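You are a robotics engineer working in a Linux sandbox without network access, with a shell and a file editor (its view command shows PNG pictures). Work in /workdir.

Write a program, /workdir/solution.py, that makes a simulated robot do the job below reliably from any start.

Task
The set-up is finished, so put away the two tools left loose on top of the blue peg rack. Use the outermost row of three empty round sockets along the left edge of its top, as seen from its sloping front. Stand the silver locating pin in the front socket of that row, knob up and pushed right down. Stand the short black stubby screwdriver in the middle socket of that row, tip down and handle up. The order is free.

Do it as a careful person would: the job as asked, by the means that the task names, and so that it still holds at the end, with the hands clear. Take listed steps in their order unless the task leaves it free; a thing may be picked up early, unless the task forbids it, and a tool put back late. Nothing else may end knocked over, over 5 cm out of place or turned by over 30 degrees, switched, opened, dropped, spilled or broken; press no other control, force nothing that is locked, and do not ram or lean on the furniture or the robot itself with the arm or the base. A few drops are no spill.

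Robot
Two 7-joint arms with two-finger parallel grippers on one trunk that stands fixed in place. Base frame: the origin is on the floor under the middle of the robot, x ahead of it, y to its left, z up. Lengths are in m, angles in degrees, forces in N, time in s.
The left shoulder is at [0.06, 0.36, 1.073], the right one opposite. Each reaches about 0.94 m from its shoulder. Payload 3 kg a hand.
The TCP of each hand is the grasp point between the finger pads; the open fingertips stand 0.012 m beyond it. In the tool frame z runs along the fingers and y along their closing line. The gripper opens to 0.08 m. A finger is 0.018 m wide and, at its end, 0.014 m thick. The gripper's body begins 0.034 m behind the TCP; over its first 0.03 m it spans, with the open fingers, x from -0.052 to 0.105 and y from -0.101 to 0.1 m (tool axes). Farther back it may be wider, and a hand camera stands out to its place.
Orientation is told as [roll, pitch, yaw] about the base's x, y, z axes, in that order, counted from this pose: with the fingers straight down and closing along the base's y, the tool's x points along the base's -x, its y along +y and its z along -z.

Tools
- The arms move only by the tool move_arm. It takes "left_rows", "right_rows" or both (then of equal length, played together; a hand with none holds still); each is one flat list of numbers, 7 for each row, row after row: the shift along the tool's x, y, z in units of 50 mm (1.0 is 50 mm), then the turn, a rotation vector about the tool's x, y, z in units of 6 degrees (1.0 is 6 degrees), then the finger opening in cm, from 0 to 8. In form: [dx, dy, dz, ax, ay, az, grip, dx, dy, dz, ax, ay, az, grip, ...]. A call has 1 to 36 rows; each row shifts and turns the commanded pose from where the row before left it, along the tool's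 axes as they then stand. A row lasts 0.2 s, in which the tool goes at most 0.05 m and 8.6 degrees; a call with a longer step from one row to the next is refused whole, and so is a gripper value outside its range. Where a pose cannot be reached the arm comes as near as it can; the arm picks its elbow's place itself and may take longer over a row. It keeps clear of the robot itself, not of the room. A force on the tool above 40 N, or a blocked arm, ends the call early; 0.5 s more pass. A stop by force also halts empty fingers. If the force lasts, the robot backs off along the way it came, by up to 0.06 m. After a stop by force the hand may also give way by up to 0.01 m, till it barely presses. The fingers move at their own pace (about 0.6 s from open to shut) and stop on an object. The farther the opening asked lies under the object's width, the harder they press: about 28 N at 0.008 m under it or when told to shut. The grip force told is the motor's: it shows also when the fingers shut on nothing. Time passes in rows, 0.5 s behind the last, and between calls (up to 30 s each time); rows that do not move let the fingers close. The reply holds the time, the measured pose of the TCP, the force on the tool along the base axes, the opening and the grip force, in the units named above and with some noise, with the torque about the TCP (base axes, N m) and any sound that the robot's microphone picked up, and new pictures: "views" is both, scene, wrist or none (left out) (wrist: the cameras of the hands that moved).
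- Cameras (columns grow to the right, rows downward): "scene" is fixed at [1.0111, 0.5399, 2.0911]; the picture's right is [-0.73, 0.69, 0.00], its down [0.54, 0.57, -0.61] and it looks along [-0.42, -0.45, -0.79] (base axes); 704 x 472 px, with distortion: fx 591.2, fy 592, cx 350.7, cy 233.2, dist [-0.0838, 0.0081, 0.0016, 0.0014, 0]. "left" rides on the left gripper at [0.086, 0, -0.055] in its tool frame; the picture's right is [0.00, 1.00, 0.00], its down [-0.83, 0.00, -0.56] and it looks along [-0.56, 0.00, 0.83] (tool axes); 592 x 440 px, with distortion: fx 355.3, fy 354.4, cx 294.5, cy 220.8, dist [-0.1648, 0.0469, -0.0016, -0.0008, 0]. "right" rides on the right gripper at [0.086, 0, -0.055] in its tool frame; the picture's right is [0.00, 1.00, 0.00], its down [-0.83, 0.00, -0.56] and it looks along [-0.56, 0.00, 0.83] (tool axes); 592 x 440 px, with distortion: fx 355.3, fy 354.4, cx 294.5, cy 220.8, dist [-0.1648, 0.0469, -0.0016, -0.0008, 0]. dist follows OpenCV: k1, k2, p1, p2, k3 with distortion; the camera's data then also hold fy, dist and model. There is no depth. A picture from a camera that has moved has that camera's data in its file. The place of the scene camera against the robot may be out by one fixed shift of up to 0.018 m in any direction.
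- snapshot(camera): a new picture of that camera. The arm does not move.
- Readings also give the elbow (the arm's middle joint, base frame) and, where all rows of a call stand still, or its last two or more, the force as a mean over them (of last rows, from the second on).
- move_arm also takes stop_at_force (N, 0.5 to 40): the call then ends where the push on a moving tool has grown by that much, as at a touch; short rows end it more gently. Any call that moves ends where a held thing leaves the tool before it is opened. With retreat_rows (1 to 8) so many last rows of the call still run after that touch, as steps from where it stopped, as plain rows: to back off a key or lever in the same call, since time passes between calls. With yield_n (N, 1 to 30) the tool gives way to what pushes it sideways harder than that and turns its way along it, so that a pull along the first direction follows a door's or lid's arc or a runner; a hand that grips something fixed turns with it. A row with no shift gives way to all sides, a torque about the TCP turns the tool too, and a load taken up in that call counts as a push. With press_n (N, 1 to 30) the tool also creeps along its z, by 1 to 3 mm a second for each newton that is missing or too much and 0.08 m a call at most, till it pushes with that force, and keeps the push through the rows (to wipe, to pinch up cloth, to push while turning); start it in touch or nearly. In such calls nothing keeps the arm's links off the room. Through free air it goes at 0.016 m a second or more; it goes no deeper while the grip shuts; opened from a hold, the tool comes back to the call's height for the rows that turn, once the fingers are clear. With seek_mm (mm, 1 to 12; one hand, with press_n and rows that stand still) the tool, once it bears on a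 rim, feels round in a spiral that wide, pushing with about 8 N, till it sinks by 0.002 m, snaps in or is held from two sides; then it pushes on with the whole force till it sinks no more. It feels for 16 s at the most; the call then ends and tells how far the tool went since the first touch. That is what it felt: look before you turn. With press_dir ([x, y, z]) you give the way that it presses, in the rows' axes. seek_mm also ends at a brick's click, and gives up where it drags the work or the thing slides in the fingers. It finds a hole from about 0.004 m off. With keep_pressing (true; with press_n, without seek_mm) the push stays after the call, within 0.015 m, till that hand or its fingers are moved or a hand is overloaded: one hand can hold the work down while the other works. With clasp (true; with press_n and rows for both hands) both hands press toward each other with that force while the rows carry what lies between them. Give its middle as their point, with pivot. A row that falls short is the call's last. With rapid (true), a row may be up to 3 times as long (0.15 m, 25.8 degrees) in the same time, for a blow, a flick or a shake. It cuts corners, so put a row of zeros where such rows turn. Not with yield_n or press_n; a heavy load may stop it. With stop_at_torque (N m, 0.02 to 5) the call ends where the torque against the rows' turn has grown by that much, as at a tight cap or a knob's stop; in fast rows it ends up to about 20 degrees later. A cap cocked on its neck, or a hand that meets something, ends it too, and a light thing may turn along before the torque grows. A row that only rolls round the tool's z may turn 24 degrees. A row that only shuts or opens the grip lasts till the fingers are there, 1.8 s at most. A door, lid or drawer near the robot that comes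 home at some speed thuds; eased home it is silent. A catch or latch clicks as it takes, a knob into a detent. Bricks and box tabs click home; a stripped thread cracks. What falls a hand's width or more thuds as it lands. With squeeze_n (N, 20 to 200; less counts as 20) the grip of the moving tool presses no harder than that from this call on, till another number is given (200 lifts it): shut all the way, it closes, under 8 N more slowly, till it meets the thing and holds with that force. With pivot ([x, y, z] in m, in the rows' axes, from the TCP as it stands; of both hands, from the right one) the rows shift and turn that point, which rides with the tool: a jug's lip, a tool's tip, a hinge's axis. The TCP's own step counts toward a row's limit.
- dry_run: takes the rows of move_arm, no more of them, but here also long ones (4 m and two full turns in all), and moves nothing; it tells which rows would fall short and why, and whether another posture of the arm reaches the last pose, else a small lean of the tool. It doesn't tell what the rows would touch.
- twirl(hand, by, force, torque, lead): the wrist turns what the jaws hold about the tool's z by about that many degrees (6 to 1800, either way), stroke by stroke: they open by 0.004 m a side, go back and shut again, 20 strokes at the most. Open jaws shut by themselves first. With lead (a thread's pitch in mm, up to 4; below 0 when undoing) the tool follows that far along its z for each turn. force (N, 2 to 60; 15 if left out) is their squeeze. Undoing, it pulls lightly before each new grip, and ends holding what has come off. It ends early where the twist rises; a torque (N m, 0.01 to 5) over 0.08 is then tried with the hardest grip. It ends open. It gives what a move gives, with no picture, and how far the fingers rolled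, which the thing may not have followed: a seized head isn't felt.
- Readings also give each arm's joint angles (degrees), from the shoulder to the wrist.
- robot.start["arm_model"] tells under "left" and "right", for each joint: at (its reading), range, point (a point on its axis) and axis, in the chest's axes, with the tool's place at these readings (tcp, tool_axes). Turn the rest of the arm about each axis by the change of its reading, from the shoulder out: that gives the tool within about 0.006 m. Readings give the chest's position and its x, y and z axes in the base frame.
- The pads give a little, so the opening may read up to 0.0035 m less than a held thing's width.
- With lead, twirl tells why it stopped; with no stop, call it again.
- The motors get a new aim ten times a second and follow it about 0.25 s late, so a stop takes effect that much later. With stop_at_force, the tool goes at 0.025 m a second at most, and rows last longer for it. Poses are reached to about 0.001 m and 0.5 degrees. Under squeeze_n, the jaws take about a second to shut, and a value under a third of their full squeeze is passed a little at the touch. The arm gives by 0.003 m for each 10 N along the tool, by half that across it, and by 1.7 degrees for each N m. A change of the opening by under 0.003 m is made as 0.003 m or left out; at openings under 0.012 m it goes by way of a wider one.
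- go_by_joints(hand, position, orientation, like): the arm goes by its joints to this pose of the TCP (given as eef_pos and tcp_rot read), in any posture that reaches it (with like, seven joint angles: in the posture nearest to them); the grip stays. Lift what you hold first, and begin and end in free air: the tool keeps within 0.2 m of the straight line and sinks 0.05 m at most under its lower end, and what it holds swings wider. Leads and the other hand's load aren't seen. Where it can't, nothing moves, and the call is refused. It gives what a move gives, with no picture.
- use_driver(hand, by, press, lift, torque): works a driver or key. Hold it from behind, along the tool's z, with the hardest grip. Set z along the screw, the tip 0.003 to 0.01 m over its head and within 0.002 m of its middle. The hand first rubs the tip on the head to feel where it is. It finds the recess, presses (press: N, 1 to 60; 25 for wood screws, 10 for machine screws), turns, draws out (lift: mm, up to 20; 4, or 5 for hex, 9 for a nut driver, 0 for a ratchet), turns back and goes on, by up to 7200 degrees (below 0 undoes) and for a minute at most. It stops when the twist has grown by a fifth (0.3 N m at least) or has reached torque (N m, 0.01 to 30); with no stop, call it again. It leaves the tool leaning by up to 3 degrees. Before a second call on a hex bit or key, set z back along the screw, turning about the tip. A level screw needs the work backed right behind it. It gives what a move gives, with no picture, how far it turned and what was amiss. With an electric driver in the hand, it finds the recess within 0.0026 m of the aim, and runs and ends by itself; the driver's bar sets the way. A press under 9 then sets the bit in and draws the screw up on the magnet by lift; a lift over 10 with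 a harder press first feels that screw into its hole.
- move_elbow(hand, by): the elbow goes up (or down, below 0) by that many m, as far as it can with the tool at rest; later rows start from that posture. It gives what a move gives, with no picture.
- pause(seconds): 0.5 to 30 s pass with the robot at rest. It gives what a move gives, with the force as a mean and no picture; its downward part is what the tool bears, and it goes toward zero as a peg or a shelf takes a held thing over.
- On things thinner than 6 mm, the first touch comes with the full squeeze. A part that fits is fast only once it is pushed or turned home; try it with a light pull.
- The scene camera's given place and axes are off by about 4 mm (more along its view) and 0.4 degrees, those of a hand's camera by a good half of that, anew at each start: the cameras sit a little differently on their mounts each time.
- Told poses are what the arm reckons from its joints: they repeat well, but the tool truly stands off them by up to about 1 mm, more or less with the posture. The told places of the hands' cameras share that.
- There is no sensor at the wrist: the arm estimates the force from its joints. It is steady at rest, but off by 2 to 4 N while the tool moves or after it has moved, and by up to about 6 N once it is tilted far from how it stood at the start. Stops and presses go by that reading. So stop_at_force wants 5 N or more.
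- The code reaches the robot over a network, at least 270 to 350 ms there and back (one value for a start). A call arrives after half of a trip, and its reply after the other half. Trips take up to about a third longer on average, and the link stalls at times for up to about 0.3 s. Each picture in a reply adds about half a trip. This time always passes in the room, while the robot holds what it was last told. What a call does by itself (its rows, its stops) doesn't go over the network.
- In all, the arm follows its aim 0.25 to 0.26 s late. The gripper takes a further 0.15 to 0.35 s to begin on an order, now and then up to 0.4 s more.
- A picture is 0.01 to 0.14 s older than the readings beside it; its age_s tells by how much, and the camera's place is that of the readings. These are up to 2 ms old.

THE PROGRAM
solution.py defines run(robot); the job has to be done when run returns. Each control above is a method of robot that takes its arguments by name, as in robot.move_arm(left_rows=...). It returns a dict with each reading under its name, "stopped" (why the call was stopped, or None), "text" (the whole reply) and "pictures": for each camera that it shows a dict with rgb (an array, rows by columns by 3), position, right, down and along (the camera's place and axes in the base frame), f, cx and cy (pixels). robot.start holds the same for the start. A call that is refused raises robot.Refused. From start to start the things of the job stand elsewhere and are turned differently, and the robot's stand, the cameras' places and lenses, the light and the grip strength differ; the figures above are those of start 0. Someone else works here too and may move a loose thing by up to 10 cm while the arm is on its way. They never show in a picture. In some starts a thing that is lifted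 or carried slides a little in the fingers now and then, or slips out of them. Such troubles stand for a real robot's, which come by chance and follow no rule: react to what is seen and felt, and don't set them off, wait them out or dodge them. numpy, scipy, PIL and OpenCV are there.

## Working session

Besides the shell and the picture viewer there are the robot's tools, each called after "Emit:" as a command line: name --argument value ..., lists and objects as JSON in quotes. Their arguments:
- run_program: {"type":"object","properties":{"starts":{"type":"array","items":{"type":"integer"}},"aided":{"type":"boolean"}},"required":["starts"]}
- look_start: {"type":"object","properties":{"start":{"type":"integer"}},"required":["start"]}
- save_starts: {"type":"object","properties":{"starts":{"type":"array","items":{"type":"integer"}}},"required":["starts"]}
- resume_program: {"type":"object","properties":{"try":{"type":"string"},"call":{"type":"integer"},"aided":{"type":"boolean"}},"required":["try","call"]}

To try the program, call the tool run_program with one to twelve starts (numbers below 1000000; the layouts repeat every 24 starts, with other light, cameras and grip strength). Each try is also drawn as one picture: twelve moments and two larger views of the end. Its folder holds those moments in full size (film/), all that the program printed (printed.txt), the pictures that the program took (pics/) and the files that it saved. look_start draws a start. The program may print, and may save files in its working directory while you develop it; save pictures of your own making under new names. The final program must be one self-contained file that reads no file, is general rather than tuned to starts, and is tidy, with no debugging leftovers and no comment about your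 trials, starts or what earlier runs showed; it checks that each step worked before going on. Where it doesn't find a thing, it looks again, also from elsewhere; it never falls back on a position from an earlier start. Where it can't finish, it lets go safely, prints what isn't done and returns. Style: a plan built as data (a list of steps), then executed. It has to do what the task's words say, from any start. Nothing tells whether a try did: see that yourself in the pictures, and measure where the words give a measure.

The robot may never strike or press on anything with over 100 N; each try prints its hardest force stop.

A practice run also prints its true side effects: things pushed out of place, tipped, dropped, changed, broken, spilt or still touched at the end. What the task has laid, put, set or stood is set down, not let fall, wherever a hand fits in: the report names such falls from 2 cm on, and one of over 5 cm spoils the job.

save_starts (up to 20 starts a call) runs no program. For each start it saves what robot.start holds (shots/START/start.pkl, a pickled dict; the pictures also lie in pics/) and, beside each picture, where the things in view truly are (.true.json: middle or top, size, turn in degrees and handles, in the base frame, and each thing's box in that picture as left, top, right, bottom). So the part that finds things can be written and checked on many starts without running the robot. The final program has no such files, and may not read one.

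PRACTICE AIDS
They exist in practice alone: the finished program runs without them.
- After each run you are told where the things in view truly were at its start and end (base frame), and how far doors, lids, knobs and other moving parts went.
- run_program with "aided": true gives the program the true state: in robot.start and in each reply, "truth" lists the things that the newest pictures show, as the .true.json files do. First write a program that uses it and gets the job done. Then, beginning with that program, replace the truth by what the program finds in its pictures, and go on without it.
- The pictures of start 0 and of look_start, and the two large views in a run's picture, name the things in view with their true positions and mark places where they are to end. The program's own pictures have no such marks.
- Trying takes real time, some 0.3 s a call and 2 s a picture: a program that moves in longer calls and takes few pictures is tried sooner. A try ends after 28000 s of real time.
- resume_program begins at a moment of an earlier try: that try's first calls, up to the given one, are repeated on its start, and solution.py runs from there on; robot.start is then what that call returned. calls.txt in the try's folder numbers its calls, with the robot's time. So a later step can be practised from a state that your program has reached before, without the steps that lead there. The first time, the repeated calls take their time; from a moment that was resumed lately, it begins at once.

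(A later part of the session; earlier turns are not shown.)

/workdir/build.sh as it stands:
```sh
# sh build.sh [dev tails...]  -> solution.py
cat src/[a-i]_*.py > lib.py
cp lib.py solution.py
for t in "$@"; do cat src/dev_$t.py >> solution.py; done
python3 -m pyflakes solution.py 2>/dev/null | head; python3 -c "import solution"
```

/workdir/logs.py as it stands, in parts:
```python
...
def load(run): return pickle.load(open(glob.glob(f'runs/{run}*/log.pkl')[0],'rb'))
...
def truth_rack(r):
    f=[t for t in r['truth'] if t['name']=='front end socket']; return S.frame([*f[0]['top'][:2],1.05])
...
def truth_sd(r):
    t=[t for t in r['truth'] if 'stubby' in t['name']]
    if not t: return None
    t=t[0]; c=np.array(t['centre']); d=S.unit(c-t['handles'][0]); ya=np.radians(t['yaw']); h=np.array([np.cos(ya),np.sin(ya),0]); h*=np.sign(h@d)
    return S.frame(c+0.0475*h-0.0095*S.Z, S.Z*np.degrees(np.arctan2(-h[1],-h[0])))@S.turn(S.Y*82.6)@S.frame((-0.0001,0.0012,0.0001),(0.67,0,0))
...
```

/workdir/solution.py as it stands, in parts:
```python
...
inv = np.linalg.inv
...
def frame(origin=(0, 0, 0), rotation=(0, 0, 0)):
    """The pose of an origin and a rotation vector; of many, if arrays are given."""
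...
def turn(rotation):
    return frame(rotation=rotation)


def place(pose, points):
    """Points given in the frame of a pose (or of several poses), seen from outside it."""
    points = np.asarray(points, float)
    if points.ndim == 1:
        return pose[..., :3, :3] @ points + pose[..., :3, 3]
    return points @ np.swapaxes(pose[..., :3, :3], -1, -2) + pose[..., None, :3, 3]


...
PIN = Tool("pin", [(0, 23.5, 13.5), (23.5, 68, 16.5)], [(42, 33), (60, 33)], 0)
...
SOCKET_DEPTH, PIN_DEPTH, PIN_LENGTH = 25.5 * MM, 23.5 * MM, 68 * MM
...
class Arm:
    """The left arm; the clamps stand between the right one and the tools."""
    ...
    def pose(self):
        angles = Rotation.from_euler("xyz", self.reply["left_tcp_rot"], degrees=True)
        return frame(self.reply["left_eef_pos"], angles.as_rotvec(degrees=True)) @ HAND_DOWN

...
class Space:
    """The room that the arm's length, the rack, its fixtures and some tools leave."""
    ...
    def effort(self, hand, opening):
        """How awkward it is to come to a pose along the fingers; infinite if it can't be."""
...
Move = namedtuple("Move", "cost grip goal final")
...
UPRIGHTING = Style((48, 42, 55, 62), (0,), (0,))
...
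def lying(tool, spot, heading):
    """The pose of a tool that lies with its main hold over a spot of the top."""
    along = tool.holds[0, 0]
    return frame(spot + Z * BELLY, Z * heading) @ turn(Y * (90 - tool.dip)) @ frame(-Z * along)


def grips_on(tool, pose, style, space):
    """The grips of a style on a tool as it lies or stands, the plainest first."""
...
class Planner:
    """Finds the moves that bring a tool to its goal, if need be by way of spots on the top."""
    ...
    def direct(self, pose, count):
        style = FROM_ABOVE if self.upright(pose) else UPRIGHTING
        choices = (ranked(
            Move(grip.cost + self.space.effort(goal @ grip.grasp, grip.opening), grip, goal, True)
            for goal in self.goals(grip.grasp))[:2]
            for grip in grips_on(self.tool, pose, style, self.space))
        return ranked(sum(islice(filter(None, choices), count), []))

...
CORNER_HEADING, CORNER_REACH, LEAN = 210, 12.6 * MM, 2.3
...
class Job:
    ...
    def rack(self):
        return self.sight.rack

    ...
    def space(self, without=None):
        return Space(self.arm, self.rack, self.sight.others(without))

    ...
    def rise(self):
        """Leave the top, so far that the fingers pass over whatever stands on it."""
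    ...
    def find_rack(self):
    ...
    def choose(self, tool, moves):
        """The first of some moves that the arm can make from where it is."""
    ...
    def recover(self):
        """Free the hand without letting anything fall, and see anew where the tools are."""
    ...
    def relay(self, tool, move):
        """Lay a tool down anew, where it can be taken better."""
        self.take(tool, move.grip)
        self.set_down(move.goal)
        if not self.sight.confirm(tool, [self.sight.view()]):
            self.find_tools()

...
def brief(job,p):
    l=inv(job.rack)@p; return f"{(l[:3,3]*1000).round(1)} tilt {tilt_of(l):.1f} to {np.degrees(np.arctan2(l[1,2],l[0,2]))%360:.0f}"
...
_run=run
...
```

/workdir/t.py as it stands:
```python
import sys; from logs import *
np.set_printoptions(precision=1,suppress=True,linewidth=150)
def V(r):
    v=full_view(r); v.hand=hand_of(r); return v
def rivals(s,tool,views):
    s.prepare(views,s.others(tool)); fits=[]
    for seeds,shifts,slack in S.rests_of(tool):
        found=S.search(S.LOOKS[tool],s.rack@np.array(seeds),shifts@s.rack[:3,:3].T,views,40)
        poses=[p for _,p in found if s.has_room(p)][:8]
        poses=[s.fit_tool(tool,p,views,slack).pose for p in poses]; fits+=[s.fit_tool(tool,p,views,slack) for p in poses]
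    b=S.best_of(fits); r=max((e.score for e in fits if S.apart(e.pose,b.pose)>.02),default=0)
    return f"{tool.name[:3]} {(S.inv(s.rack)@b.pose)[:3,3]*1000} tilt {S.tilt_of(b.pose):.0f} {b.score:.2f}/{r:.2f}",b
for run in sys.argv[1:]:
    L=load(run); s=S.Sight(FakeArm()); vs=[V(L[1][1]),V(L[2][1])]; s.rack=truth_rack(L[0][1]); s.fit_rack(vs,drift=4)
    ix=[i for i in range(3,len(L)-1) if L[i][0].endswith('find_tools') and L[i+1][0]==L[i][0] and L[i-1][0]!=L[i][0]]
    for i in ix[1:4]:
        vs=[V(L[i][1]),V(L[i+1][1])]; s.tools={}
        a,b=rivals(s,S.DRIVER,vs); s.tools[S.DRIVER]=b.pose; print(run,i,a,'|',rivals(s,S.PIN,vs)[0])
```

Emit:
run_program --starts '[9]' --aided true

```text
start 9: the program ran to its end; ended at 12 s after 6 calls; force stops 0; side effects: none; picture: runs/040_start9/film.png
truly, at the start (base frame, m): aluminium locating pin middle [0.811, 0.051, 1.084], turned -122.0 degrees; front end socket top [0.651, 0.15, 1.024], turned -90.0 degrees; stubby screwdriver middle [0.813, 0.164, 1.066], turned -37.0 degrees; centre end socket top [0.751, 0.15, 1.024], turned -90.0 degrees; black tube clamp screw middle [0.509, -0.066, 1.33], turned to 0.0 degrees (shut -540.0, open 4680.0); black tube clamp screw middle [0.524, -0.145, 1.334], turned to 0.0 degrees (shut -360.0, open 4860.0); black tube clamp screw middle [0.517, -0.255, 1.331], turned to 0.0 degrees (shut -630.0, open 4590.0); black tube clamp head middle [0.517, -0.073, 1.194], turned to -0.0 degrees (shut -166.0, open 174.0); black tube clamp head middle [0.528, -0.148, 1.197], turned to -0.0 degrees (shut -169.0, open 171.0); black tube clamp screw middle [0.518, -0.341, 1.329], turned to 0.0 degrees (shut -810.0, open 4410.0); black tube clamp pad middle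 [0.52, -0.075, 1.154], slid to 0.0 (shut -0.007, open 0.053); black tube clamp pad middle [0.53, -0.149, 1.158], slid to 0.0 (shut -0.005, open 0.054); black tube clamp head middle [0.522, -0.254, 1.196], turned to 0.0 degrees (shut -170.0, open 170.0); black tube clamp pad middle [0.524, -0.254, 1.155], slid to 0.0 (shut -0.008, open 0.052); black tube clamp arm middle [0.644, -0.051, 1.201], slid to 0.0 (shut -0.083, open 0.087); black tube clamp arm middle [0.657, -0.15, 1.201], slid to 0.0 (shut -0.073, open 0.097)
truly, at the end (base frame, m): aluminium locating pin middle [0.811, 0.051, 1.084], turned -122.0 degrees; front end socket top [0.651, 0.15, 1.024], turned -90.0 degrees; stubby screwdriver middle [0.813, 0.164, 1.066], turned -37.0 degrees; centre end socket top [0.751, 0.15, 1.024], turned -90.0 degrees; black tube clamp screw middle [0.509, -0.066, 1.33], turned to 0.0 degrees (shut -540.0, open 4680.0); black tube clamp screw middle [0.524, -0.145, 1.334], turned to 0.0 degrees (shut -360.0, open 4860.0); locking bolt head middle [0.651, 0.05, 1.097], turned to -0.0 degrees (shut 0.0, open 360.0); locking bolt head middle [0.751, 0.05, 1.097], turned to -0.0 degrees (shut 0.0, open 360.0); black tube clamp screw middle [0.517, -0.255, 1.331], turned to 0.0 degrees (shut -630.0, open 4590.0); black tube clamp arm middle [0.644, -0.051, 1.201], slid to 0.0 (shut -0.083, open 0.087); locking bolt middle [0.651, 0.05, 1.051], turned -60.0 degrees; black tube clamp middle [0.646, -0.051, 1.124], turned -80.0 degrees; locking bolt middle [0.751, 0.05, 1.051], turned -60.0 degrees; black tube clamp head middle [0.517, -0.073, 1.194], turned to -0.0 degrees (shut -166.0, open 174.0); black tube clamp head middle [0.528, -0.148, 1.197], turned to -0.0 degrees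 (shut -169.0, open 171.0); black tube clamp head middle [0.78, -0.059, 1.2], turned to -0.0 degrees (shut -168.0, open 172.0)
truly, parts that move: black tube clamp screw turns from -540 (shut) to 4680 (open) degrees: 0 at the start, 0 to 0 on the way, 0 at the end; black tube clamp screw turns from -360 (shut) to 4860 (open) degrees: 0 at the start, 0 to 0 on the way, 0 at the end; black tube clamp screw turns from -630 (shut) to 4590 (open) degrees: 0 at the start, 0 to 0 on the way, 0 at the end; black tube clamp head turns from -166 (shut) to 174 (open) degrees: -0 at the start, -0 to -0 on the way, -0 at the end; black tube clamp head turns from -169 (shut) to 171 (open) degrees: -0 at the start, -0 to -0 on the way, -0 at the end; black tube clamp screw turns from -810 (shut) to 4410 (open) degrees: 0 at the start, 0 to 0 on the way, 0 at the end; black tube clamp pad slides from -7 (shut) to 53 (open) mm: 0 at the start, 0 to 0 on the way, 0 at the end; black tube clamp pad slides from -5 (shut) to 54 (open) mm: 0 at the start, 0 to 0 on the way, 0 at the end
Traceback (most recent call last):
  File "solution.py", line 1300, in run
    try: main(Spy(robot))
         ~~~~^^^^^^^^^^^^
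  File "solution.py", line 1313, in main
    job.relay(PIN,job.choose(PIN,moves)); print('lies',brief(job,job.tools[PIN])); job.rise()
    ~~~~~~~~~^^^^^^^^^^^^^^^^^^^^^^^^^^^
  File "solution.py", line 1261, in g
    r=f(job,*a,**k)
  File "solution.py", line 1054, in relay
    self.take(tool, move.grip)
                    ^^^^^^^^^
AttributeError: 'NoneType' object has no attribute 'grip'
```

```bash
cd /workdir
cat > src/dev_lie.py <<'E'


# ---- dev: begin with the pin lying
def lay_moves(space,pose,seed):
    spots=Planner(PIN,space,None).spots; rng=np.random.default_rng(seed); out=[]
    for g in islice(grips_on(PIN,pose,UPRIGHTING,space),12):
        spin=-np.degrees(np.arctan2(g.grasp[1,2],g.grasp[0,2]))
        out+=[Move(0,g,s@turn(Z*spin),False) for s in spots[rng.permutation(len(spots))[:60]] if space.effort(s@turn(Z*spin)@g.grasp,g.opening)<3 and place(inv(space.rack)@s,Z*.04)[1]<0]
    return out
def main(robot):
    job=Job(robot); job.find_rack(); space=job.space(PIN); pose=job.tools[PIN]; seed=int(pose[0,3]*1e4)
    if not lay_moves(space,pose,seed):
        moves=Planner(PIN,space,lambda g:[job.rack@frame((.045,0,0),Z*s) for s in range(0,360,30)]).direct(pose,12)
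        job.relay(PIN,job.choose(PIN,moves))
    job.relay(PIN,job.choose(PIN,lay_moves(space,job.tools[PIN],seed))); print('lies',brief(job,job.tools[PIN])); job.rise()
    robot.start={**robot.start,**{k:v for k,v in job.arm.reply.items() if k.startswith('left_')}}
    _run(robot)
E
sh build.sh log lie; python3 - <<'E'
import solution as S, pickle, numpy as np
from logs import load, truth_rack, truth_sd
st=load('040')[0][1]
class R: start=st
arm=S.Arm(R); rack=truth_rack(st); sp=S.Space(arm,rack,{S.DRIVER:truth_sd(st)})
m=S.lay_moves(sp,rack@S.frame((.045,0,0)),1); print(len(m))
goals=lambda g:[rack@S.frame(S.FRONT-S.Z*S.PIN_DEPTH,S.Z*s) for s in range(0,360,30)]
P=S.Planner(S.PIN,sp,goals)
for h in range(0,360,45):
    mv=next(P.moves(rack@S.lying(S.PIN,np.array([.05,-.01,0]),h)),None); print(h,mv and (round(mv.cost,1),mv.final),end='; ')
E
```

```text
0
0 (np.float64(4.7), False); 45 (np.float64(2.0), True); 90 (np.float64(1.5), True); 135 (np.float64(2.0), True); 180 (np.float64(4.6), False); 225 (np.float64(4.8), False); 270 (np.float64(1.5), True); 315 (np.float64(5.0), False); 
```

```bash
cd /workdir; sed -i 's/spots=Planner(PIN,space,None).spots; rng/spots=frame(Z*.003)@Planner(PIN,space,None).spots; rng/' src/dev_lie.py; sh build.sh log lie; python3 - <<'E'
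import solution as S
from logs import load, truth_rack, truth_sd
st=load('040')[0][1]
class R: start=st
arm=S.Arm(R); rack=truth_rack(st); sp=S.Space(arm,rack,{S.DRIVER:truth_sd(st)})
print(len(S.lay_moves(sp,rack@S.frame((.045,0,0)),1)))
E
```

```text
39
```

Emit:
run_program --starts '[9,11]' --aided true

```text
start 9: the program ran to its end; ended at 294 s after 131 calls; force stops 0; side effects: none; picture: runs/041_start9/film.png
truly, at the start (base frame, m): aluminium locating pin middle [0.811, 0.051, 1.084], turned -122.0 degrees; front end socket top [0.651, 0.15, 1.024], turned -90.0 degrees; stubby screwdriver middle [0.813, 0.164, 1.066], turned -37.0 degrees; centre end socket top [0.751, 0.15, 1.024], turned -90.0 degrees; black tube clamp screw middle [0.509, -0.066, 1.33], turned to 0.0 degrees (shut -540.0, open 4680.0); black tube clamp screw middle [0.524, -0.145, 1.334], turned to 0.0 degrees (shut -360.0, open 4860.0); black tube clamp screw middle [0.517, -0.255, 1.331], turned to 0.0 degrees (shut -630.0, open 4590.0); black tube clamp head middle [0.517, -0.073, 1.194], turned to -0.0 degrees (shut -166.0, open 174.0); black tube clamp head middle [0.528, -0.148, 1.197], turned to -0.0 degrees (shut -169.0, open 171.0); black tube clamp screw middle [0.518, -0.341, 1.329], turned to 0.0 degrees (shut -810.0, open 4410.0); black tube clamp pad middle [0.52, -0.075, 1.154], slid to 0.0 (shut -0.007, open 0.053); black tube clamp pad middle [0.53, -0.149, 1.158], slid to 0.0 (shut -0.005, open 0.054); black tube clamp head middle [0.522, -0.254, 1.196], turned to 0.0 degrees (shut -170.0, open 170.0); black tube clamp pad middle [0.524, -0.254, 1.155], slid to 0.0 (shut -0.008, open 0.052); black tube clamp arm middle [0.644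, -0.051, 1.201], slid to 0.0 (shut -0.083, open 0.087); black tube clamp arm middle [0.657, -0.15, 1.201], slid to 0.0 (shut -0.073, open 0.097)
truly, at the end (base frame, m): aluminium locating pin middle [0.651, 0.15, 1.06], turned 164.0 degrees; front end socket top [0.651, 0.15, 1.024], turned -90.0 degrees; stubby screwdriver middle [0.736, 0.146, 1.072], turned 97.0 degrees; centre end socket top [0.751, 0.15, 1.024], turned -90.0 degrees; black tube clamp screw middle [0.509, -0.066, 1.33], turned to 0.0 degrees (shut -540.0, open 4680.0); black tube clamp screw middle [0.524, -0.145, 1.334], turned to 0.0 degrees (shut -360.0, open 4860.0); locking bolt head middle [0.651, 0.05, 1.097], turned to -0.0 degrees (shut 0.0, open 360.0); locking bolt head middle [0.751, 0.05, 1.097], turned to -0.0 degrees (shut 0.0, open 360.0); black tube clamp screw middle [0.517, -0.255, 1.331], turned to 0.0 degrees (shut -630.0, open 4590.0); black tube clamp arm middle [0.644, -0.051, 1.201], slid to 0.0 (shut -0.083, open 0.087); locking bolt middle [0.651, 0.05, 1.051], turned -60.0 degrees; black tube clamp middle [0.646, -0.051, 1.124], turned -80.0 degrees; locking bolt middle [0.751, 0.05, 1.051], turned -60.0 degrees; black tube clamp head middle [0.517, -0.073, 1.194], turned to -0.0 degrees (shut -166.0, open 174.0); black tube clamp head middle [0.528, -0.148, 1.197], turned to -0.0 degrees (shut -169.0, open 171.0); black tube clamp head middle [0.78, -0.059, 1.2], turned to -0.0 degrees (shut -168.0, open 172.0)
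truly, parts that move: black tube clamp screw turns from -540 (shut) to 4680 (open) degrees: 0 at the start, 0 to 0 on the way, 0 at the end; black tube clamp screw turns from -360 (shut) to 4860 (open) degrees: 0 at the start, 0 to 0 on the way, 0 at the end; black tube clamp screw turns from -630 (shut) to 4590 (open) degrees: 0 at the start, 0 to 0 on the way, 0 at the end; black tube clamp head turns from -166 (shut) to 174 (open) degrees: -0 at the start, -0 to -0 on the way, -0 at the end; black tube clamp head turns from -169 (shut) to 171 (open) degrees: -0 at the start, -0 to -0 on the way, -0 at the end; black tube clamp screw turns from -810 (shut) to 4410 (open) degrees: 0 at the start, 0 to 0 on the way, 0 at the end; black tube clamp pad slides from -7 (shut) to 53 (open) mm: 0 at the start, 0 to 0 on the way, 0 at the end; black tube clamp pad slides from -5 (shut) to 54 (open) mm: 0 at the start, 0 to 0 on the way, 0 at the end
lies [ 39.4 -74.8  16. ] tilt 89.9 to 81
Done: the pin and the screwdriver stand in their sockets.

start 11: the program ran to its end; ended at 619 s after 278 calls; force stops 0; side effects: none; picture: runs/041_start11/film.png
truly, at the start (base frame, m): aluminium locating pin middle [0.675, 0.122, 1.084], turned -84.0 degrees; front end socket top [0.651, 0.15, 1.024], turned -90.0 degrees; stubby screwdriver middle [0.837, 0.105, 1.066], turned 128.0 degrees; centre end socket top [0.751, 0.15, 1.024], turned -90.0 degrees; black tube clamp screw middle [0.509, -0.066, 1.33], turned to 0.0 degrees (shut -540.0, open 4680.0); black tube clamp screw middle [0.524, -0.145, 1.334], turned to 0.0 degrees (shut -360.0, open 4860.0); black tube clamp head middle [0.517, -0.073, 1.194], turned to -0.0 degrees (shut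 -166.0, open 174.0); black tube clamp head middle [0.528, -0.148, 1.197], turned to -0.0 degrees (shut -169.0, open 171.0); black tube clamp screw middle [0.517, -0.255, 1.331], turned to 0.0 degrees (shut -630.0, open 4590.0); black tube clamp pad middle [0.52, -0.075, 1.154], slid to 0.0 (shut -0.007, open 0.053); black tube clamp pad middle [0.53, -0.149, 1.158], slid to 0.0 (shut -0.005, open 0.054); black tube clamp head middle [0.522, -0.254, 1.196], turned to 0.0 degrees (shut -170.0, open 170.0); black tube clamp pad middle [0.524, -0.254, 1.155], slid to 0.0 (shut -0.008, open 0.052); black tube clamp screw middle [0.518, -0.341, 1.329], turned to 0.0 degrees (shut -810.0, open 4410.0); black tube clamp arm middle [0.644, -0.051, 1.201], slid to 0.0 (shut -0.083, open 0.087); black tube clamp arm middle [0.657, -0.15, 1.201], slid to 0.0 (shut -0.073, open 0.097)
truly, at the end (base frame, m): aluminium locating pin middle [0.651, 0.15, 1.06], turned -104.0 degrees; front end socket top [0.651, 0.15, 1.024], turned -90.0 degrees; stubby screwdriver middle [0.737, 0.146, 1.072], turned 84.0 degrees; centre end socket top [0.751, 0.15, 1.024], turned -90.0 degrees; black tube clamp screw middle [0.509, -0.066, 1.33], turned to 0.0 degrees (shut -540.0, open 4680.0); black tube clamp screw middle [0.524, -0.145, 1.334], turned to 0.0 degrees (shut -360.0, open 4860.0); locking bolt head middle [0.651, 0.05, 1.097], turned to -0.0 degrees (shut 0.0, open 360.0); black tube clamp head middle [0.517, -0.073, 1.194], turned to -0.0 degrees (shut -166.0, open 174.0); black tube clamp head middle [0.528, -0.148, 1.197], turned to -0.0 degrees (shut -169.0, open 171.0); locking bolt head middle [0.751, 0.05, 1.097], turned to -0.0 degrees (shut 0.0, open 360.0); black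 tube clamp screw middle [0.517, -0.255, 1.331], turned to 0.0 degrees (shut -630.0, open 4590.0); black tube clamp arm middle [0.644, -0.051, 1.201], slid to 0.0 (shut -0.083, open 0.087); locking bolt middle [0.651, 0.05, 1.051], turned -60.0 degrees; black tube clamp pad middle [0.52, -0.075, 1.154], slid to 0.0 (shut -0.007, open 0.053); black tube clamp pad middle [0.53, -0.149, 1.158], slid to 0.0 (shut -0.005, open 0.054); black tube clamp middle [0.646, -0.051, 1.124], turned -80.0 degrees
truly, parts that move: black tube clamp screw turns from -540 (shut) to 4680 (open) degrees: 0 at the start, 0 to 0 on the way, 0 at the end; black tube clamp screw turns from -360 (shut) to 4860 (open) degrees: 0 at the start, 0 to 0 on the way, 0 at the end; black tube clamp head turns from -166 (shut) to 174 (open) degrees: -0 at the start, -0 to -0 on the way, -0 at the end; black tube clamp head turns from -169 (shut) to 171 (open) degrees: -0 at the start, -0 to -0 on the way, -0 at the end; black tube clamp screw turns from -630 (shut) to 4590 (open) degrees: 0 at the start, 0 to 0 on the way, 0 at the end; black tube clamp pad slides from -7 (shut) to 53 (open) mm: 0 at the start, 0 to 0 on the way, 0 at the end; black tube clamp pad slides from -5 (shut) to 54 (open) mm: 0 at the start, 0 to 0 on the way, 0 at the end; black tube clamp head turns from -170 (shut) to 170 (open) degrees: 0 at the start, 0 to 0 on the way, 0 at the end
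lies [ 73.1 -34.8  17.2] tilt 90.2 to 136
Not yet the pin stood in the front socket: the pin has not found the socket
Not yet the screwdriver stood in the middle socket: the screwdriver is no longer where it was
Not yet the screwdriver stood in the middle socket: stopped in row 3 (left hand): the held thing left the tool; the commanded pose is now the measured one
Not yet the screwdriver stood in the middle socket: the screwdriver is no longer where it was
Done: the pin and the screwdriver stand in their sockets.
```

```bash
cd /workdir
grep -vE "__init__|find_rack|correct_range" runs/041_start11/trace.txt | cut -c1-135; grep correct_range runs/041_start11/trace.txt | head -32 | awk '{printf "%s ", $4}'; echo; grep -E "enter_socket|correct_range|lean_into|find_tools" runs/041_start9/trace.txt | cut -c1-130 | tail -8
```

```text
[4 p2] find_tools scr [157.3  -6.9   7.8] tilt 83.7 to 308 | pin [ 24.  -27.7   0.2] tilt 0.4 to 255 scr2:0.42 pin2:0.41
[4 p2] choose 0.0 False [ -46.   13. -105.] hold 42 [ 77.2 -32.   19. ] tilt 90.0 to 140
[11 p3] take w 0.0318 score 0.31
[16 p4] relay [157.   -6.9   7.1] tilt 83.7 to 308
lies [ 73.1 -34.8  17.2] tilt 90.2 to 136
[21 p6] find_tools scr [157.3  -7.    7.6] tilt 83.6 to 308 | pin [ 74.1 -32.7  16.5] tilt 89.6 to 140 scr2:0.42 pin2:0.33
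[21 p6] choose 1.8 True [ -27.  -32. -221.] hold 42 
[29 p7] take w 0.0319 score 0.22
[30 p8] look_at_hold [26.7 -1.6 31. ] pitch 43.5 roll 3.6 slid/kept 0.24/0.18
[32 p9] look_at_hold [25.9 -2.1 37.6] pitch 49.6 roll 0.8 slid/kept 0.3/0.21
Not yet the pin stood in the front socket: the pin has not found the socket
[104 p11] find_tools scr [156.6  -6.7   7.3] tilt 83.6 to 308 | pin [47.  -1.4 -0.5] tilt 0.5 to 295 scr2:0.43 pin2:0.37
[104 p11] choose 0.0 True [  0.   0. -68.] hold 42 
[111 p12] take w 0.0316 score 0.37
[112 p13] look_at_hold [-0.7 -0.6 42.4] pitch -1.2 roll 0.0 slid/kept 0.41/0.41
[114 p14] look_at_hold [-0.4 -0.8 42.6] pitch -1.2 roll -0.0 slid/kept 0.41/0.42
[116 p14] enter_socket [-0.2 -0.7 -4.4] tilt 0.6 to 106
[120 p15] insert_pin [  0.1   0.7 -24.8] tilt 2.0 to 277 0.35
[127 p16] push_pin True felt 24.0 [  0.8   0.7 -25.2] tilt 2.0 to 261 0.23
[127 p16] choose 13.1 False [-22. -18. -52.] hold 13 [106.7  85.6   6.5] tilt 82.6 to 240
[134 p17] take w 0.0051 score 0.3
[139 p18] relay [102.4  78.    3.2] tilt 82.2 to 239
[139 p18] choose 4.9 True [  27.   -9. -124.] hold 75 
Not yet the screwdriver stood in the middle socket: the screwdriver is no longer where it was
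[148 p21] find_tools scr [106.   85.1   7. ] tilt 82.8 to 239 | pin [ -0.7   0.6 -23.1] tilt 0.6 to 265 scr2:0.41 pin2:0.4
[148 p21] choose 5.0 True [  27.   -9. -124.] hold 75 
Not yet the screwdriver stood in the middle socket: stopped in row 3 (left hand): the held thing left the tool; the commanded pose is n
[163 p24] find_tools pin [ -0.7   0.6 -23.5] tilt 0.5 to 291 | scr [99.4 83.9  6.8] tilt 82.9 to 242 scr2:0.41 pin2:0.39
[163 p24] choose 5.9 True [  28.   -8. -121.] hold 75 
Not yet the screwdriver stood in the middle socket: the screwdriver is no longer where it was
[172 p27] find_tools pin [ -0.6   0.5 -23.7] tilt 0.4 to 272 | scr [87.5 33.9  6.5] tilt 82.6 to 243 scr2:0.43 pin2:0.42
[172 p27] choose 5.5 False [-13.   6.  63.] hold 22 [ 57.3 -50.3   6.5] tilt 82.6 to 80
[179 p28] take w 0.0053 score 0.41
[185 p29] relay [ 58.  -50.9   7. ] tilt 82.7 to 79
[185 p29] choose 0.3 True [-34.   7.  79.] hold 74 
[192 p30] take w 0.0331 score 0.42
[193 p31] look_at_hold [42.3 -4.6 62.5] pitch 47.6 roll 4.6 slid/kept 0.31/0.09
[195 p32] look_at_hold [42.  -6.3 62.9] pitch 47.6 roll 5.0 slid/kept 0.31/0.27
[197 p33] look_at_hold [41.5 -6.1 62.7] pitch 47.6 roll 4.6 slid/kept 0.31/0.28
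[199 p33] gauge_tip [41.6 -6.1 62.4] pitch 47.6 roll 4.6 slid/kept 0.31/0.28
[221 p33] lean_into_corner T[ 11.6  -0.7 -25.7] rim[13.1 -0.6] lean[3.2 0.1] F[6.2 4.8 6.7]
[232 p35] find_tools pin [ -0.7   0.2 -23.4] tilt 0.4 to 272 | scr [ 89.   -5.1 -25.3] tilt 3.8 to 207 scr2:0.52 pin2:0.39
Done: the pin and the screwdriver stand in their sockets.
-0.4 -0.3 -0.2 -0.1 -0.2 -0.1 0.1 -0.1 -0.2 0.0 -0.0 -0.2 -0.1 
[33 p8] find_tools scr [199.8 -15.3   6.6] tilt 83.1 to 143 | pin [ 38.  -73.9  16.4] tilt 89.6 to 80 scr2:0.47 pin2:0.3
[46 p11] correct_range -0.1 [ 0.7  0.6 -0.1] tilt 0.1 to 253
[48 p11] correct_range -0.2 [ 0.7  1.3 -0.2] tilt 0.1 to 253
[50 p11] enter_socket [-0.6  0.1 -3.6] tilt 0.1 to 196
[61 p14] find_tools scr [199.6 -15.1   6.7] tilt 83.3 to 143 | pin [  0.    0.3 -23.6] tilt 0.4 to 267 scr2:0.47 pin2:0.44
[82 p19] correct_range -0.1 [ 95.3  -2.1 -25.5] tilt 2.3 to 213
[96 p19] lean_into_corner T[ 11.2  -0.2 -25.5] rim[12.6 -0.4] lean[ 3.1 -0.5] F[6.7 2.7 4.9]
[107 p21] find_tools scr [ 89.2  -5.2 -25.1] tilt 3.5 to 200 | pin [ -0.3   0.3 -23.6] tilt 0.4 to 284 scr2:0.53 pin2:0.44
```

```bash
cd /workdir && cat build.sh && wc -l src/*.py && cat src/a_base.py src/b_cell.py src/c_motion.py
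```

```text
# sh build.sh [dev tails...]  -> solution.py
cat src/[a-i]_*.py > lib.py
cp lib.py solution.py
for t in "$@"; do cat src/dev_$t.py >> solution.py; done
python3 -m pyflakes solution.py 2>/dev/null | head; python3 -c "import solution"
   65 src/a_base.py
   34 src/b_cell.py
  141 src/c_motion.py
   93 src/d_space.py
   26 src/dev_exp.py
   17 src/dev_lie.py
   66 src/dev_log.py
   24 src/dev_pin.py
   27 src/dev_wall.py
  105 src/e_grips.py
  231 src/f_vision.py
  161 src/g_sight.py
  378 src/h_job.py
   31 src/i_plan.py
 1399 total
"""Put the locating pin and the stubby screwdriver away in the blue peg rack.

Poses are 4 x 4 matrices in the base frame; lengths are in metres and angles in
degrees. The rack's frame lies on its top, in the middle of the front socket,
with x along the row of sockets and y toward the left edge. A tool's frame lies
at the end that goes into the socket, with z along the tool.
"""
from collections import namedtuple
from contextlib import suppress
from itertools import islice, product

import cv2
import numpy as np
from scipy.linalg import block_diag
from scipy.ndimage import map_coordinates
from scipy.spatial.transform import Rotation

MM = 0.001
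X, Y, Z = np.eye(3)
inv = np.linalg.inv
norm = np.linalg.norm


class Setback(Exception):
    """A step has not worked; it may be tried again after a new look."""


# ---------------------------------------------------------------- geometry

def frame(origin=(0, 0, 0), rotation=(0, 0, 0)):
    """The pose of an origin and a rotation vector; of many, if arrays are given."""
    origin, rotation = np.broadcast_arrays(np.asarray(origin, float), rotation)
    pose = np.zeros(origin.shape[:-1] + (4, 4))
    axes = Rotation.from_rotvec(np.radians(rotation).reshape(-1, 3)).as_matrix()
    pose[..., :3, :3] = axes.reshape(origin.shape + (3,))
    pose[..., :3, 3] = origin
    pose[..., 3, 3] = 1
    return pose


def turn(rotation):
    return frame(rotation=rotation)


def place(pose, points):
    """Points given in the frame of a pose (or of several poses), seen from outside it."""
    points = np.asarray(points, float)
    if points.ndim == 1:
        return pose[..., :3, :3] @ points + pose[..., :3, 3]
    return points @ np.swapaxes(pose[..., :3, :3], -1, -2) + pose[..., None, :3, 3]


def rotation_of(pose):
    return Rotation.from_matrix(pose[:3, :3]).as_rotvec(degrees=True)


def swing(source, target):
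    """The shortest rotation from one unit vector to another."""
    axis = np.cross(source, target)
    return axis / (norm(axis) + 1e-12) * np.degrees(np.arctan2(norm(axis), source @ target))


def unit(vectors):
    return vectors / (norm(vectors, axis=-1, keepdims=True) + 1e-12)



# ------------------------------------------------------ the rack and the tools

class Tool:
    """Sizes in millimetres. hull: cylinders (from, to, radius); holds: (where, width)."""

    def __init__(self, name, hull, holds, dip):
        self.name = name
        self.hull = np.array(hull) * MM
        self.holds = np.array(holds) * MM
        self.dip = dip              # of its axis when it lies


PIN = Tool("pin", [(0, 23.5, 13.5), (23.5, 68, 16.5)], [(42, 33), (60, 33)], 0)
DRIVER = Tool("screwdriver", [(0, 43, 3), (43, 57, 13.5), (57, 95, 17.5)],
              [(74, 35), (66, 35), (30, 5.5), (21, 5.5), (12, 5.5)], 7.4)

BELLY = 16 * MM                 # how high the thick part of a lying tool has its axis

RACK_HEIGHT = 1.05
TOP = np.array([[-0.05, -0.17], [0.25, 0.05]])
SOCKETS = np.array([[0, 0, 0], [0.1, 0, 0], [0.2, 0, 0], [0.2, -0.1, 0]])
FRONT, MIDDLE = SOCKETS[:2]
SOCKET_DEPTH, PIN_DEPTH, PIN_LENGTH = 25.5 * MM, 23.5 * MM, 68 * MM
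BOLTS = [(0, -100), (100, -100), (100, -200)]
FIXTURES = MM * np.array(           # cylinders: one end, the other end, radius
    [(x, y, 0, x, y, 38, 14) for x, y in BOLTS]
    + [(x, y, 37, x, y, 60, 19) for x, y in BOLTS]
    + [(0, -200, 0, 0, -200, 175, 20), (200, -200, 0, 200, -200, 175, 20),
       (-150, -223, 150, 100, -188, 150, 20), (115, -188, 150, 365, -190, 150, 20),
       (-140, -216, 90, -140, -216, 365, 24), (131, -195, 90, 131, -195, 365, 24),
       (-170, -300, 180, 370, -300, 180, 45), (-140, -300, 90, -140, -300, 365, 30),
       (130, -300, 90, 130, -300, 365, 30)])

# --------------------------------------------------------------------- arm

HAND_DOWN = turn(180 * Y)
CAMERA = frame((0.086, 0, -0.055), -34 * Y) @ turn(90 * Z)     # in the hand's frame
OPEN, FINGERTIP = 0.08, 0.012
TWIST_STOP = 127            # the wrist cannot turn the hand through this heading
WRIST, WRIST_OFFSET, FULL_STRETCH = 0.21, 0.088, 0.715


def box_points(low, high, spacing):
    """Points on the faces of a box given in millimetres."""
    ticks = [np.linspace(a, b, int(np.ceil((b - a) / spacing)) + 1) for a, b in zip(low, high)]
    grid = np.array(list(product(*ticks)))
    return grid[((grid == low) | (grid == high)).any(axis=1)] * MM


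HAND_BODY = np.vstack([box_points(*box) for box in (
    ((-20, -102, -115), (20, 102, -34), 14),        # gripper
    ((-52, -17, -80), (-20, 17, -42), 12),          # its connector
    ((20, -17, -85), (110, 17, -49), 12),           # camera and stalk
    ((-50, -50, -155), (80, 80, -115), 25),         # flange
    ((-60, -60, -330), (60, 60, -155), 30))])       # wrist
FINGER = np.vstack([box_points((-9, 0, -7), (9, 15, 12), 9),
                    box_points((-11, 6, -34), (11, 29, -14), 11)])


def finger_points(opening):
    finger = FINGER + Y * opening / 2
    return np.vstack([finger, finger * (1, -1, 1)])


def hand_at(numbers):
    """The hand's pose for a position, a tilt about x and y and a twist."""
    tilt = (numbers[3], numbers[4], 0)
    return frame(numbers[:3], tilt) @ turn(Z * numbers[5]) @ HAND_DOWN


def numbers_of(hand):
    tilt = swing(-Z, hand[:3, 2])
    twist = rotation_of(turn(-tilt) @ hand @ HAND_DOWN)[2]
    return np.r_[hand[:3, 3], tilt[:2], (twist - TWIST_STOP) % 360 + TWIST_STOP - 360]


def path_through(poses, step=0.025, angle=6):
    """Poses that lead in short steps from the first of the given ones through the others."""
    path = []
    for a, b in zip(map(numbers_of, poses), map(numbers_of, poses[1:])):
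        count = int(np.ceil(max(norm((b - a)[:3]) / step, norm((b - a)[3:]) / angle, 1e-3)))
        path += [hand_at(a + (b - a) * i / count) for i in range(1, count + 1)]
    return path


def hands_for_view(eye, target):
    """Poses of the hand that put its camera at a point and aim it at another."""
    along = unit(target - eye)
    right = unit(np.cross(Z, along))
    camera = frame(eye)
    camera[:3, :3] = np.c_[right, np.cross(along, right), along]
    return [camera @ turn(Z * roll) @ inv(CAMERA) for roll in (0, 20, -20, 40, -40, 60, -60)]


class Arm:
    """The left arm; the clamps stand between the right one and the tools."""

    def __init__(self, robot):
        self.robot = robot
        self.reply = robot.start
        self.opening = OPEN
        joints = robot.start["arm_model"]["left"]["point"]
        self.shoulder = np.add(robot.start["chest position"], joints[1])

    @property
    def pose(self):
        angles = Rotation.from_euler("xyz", self.reply["left_tcp_rot"], degrees=True)
        return frame(self.reply["left_eef_pos"], angles.as_rotvec(degrees=True)) @ HAND_DOWN

    @property
    def width(self):
        return self.reply["left_gripper_width"]

    @property
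    def force(self):
        return np.array(self.reply["left_ft_force"])

    def stretch(self, hand):
        """The part of its full length that the arm needs for a pose (or for each)."""
        x, y, z = (place(inv(hand), self.shoulder) + Z * WRIST).T
        return np.hypot(np.hypot(x, y) - WRIST_OFFSET, z) / FULL_STRETCH

    def rows(self, path):
        steps = [inv(a) @ b for a, b in zip([self.pose] + path, path)]
        return [np.r_[s[:3, 3] / 0.05, rotation_of(s) / 6, self.opening * 100].tolist()
                for s in steps]

    def reaches(self, poses):
        """Whether the arm can go through these poses, from where it is."""
        rows = self.rows(path_through([self.pose] + poses, step=0.5, angle=35))
        try:
            return "every row is in reach" in self.robot.dry_run(left_rows=sum(rows, []))
        except self.robot.Refused:
            return False

    def play(self, rows, **options):
        self.reply = self.robot.move_arm(left_rows=sum(rows, []), **options)
        return self.reply["stopped"]

    def rest(self, count=2, **options):
        return self.play([[0] * 6 + [self.opening * 100]] * count, **options)

    def go(self, poses, step=0.025, angle=6, **options):
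        """Go through poses; tell why the arm was stopped, if it was."""
        path = path_through([self.pose, *poses], step, angle)
        while path:
            part, path = path[:35], path[35:]
            if self.play(self.rows(part + part[-1:]), **options):
                break
        return self.reply["stopped"]

    def off(self, pose):
        """How far the hand is from a pose; a degree counts as a millimetre and a half."""
        miss = inv(self.pose) @ pose
        return max(norm(miss[:3, 3]), norm(rotation_of(miss)) * 1.5 * MM)

    def move(self, *poses, step=0.025, within=1.5 * MM):
        """Go through poses in free air, and make up for what is missed at the end."""
        stopped = self.go(poses, step)
        for _ in range(3):
            if not stopped and within < self.off(poses[-1]) < 0.02:
                stopped = self.go(poses[-1:], 5 * MM)
        if stopped or self.off(poses[-1]) > within + 4 * MM:
            raise Setback(stopped or "the hand has not got where it was sent")

    def feel(self, shift, force=7, step=0.5 * MM):
        """Creep along a line; tell whether something was touched on it."""
        step = max(step, norm(shift) / 34)
        return bool(self.go([frame(shift) @ self.pose], step, stop_at_force=force))

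    def grip(self, opening):
        self.opening = opening
        self.rest(1)
```

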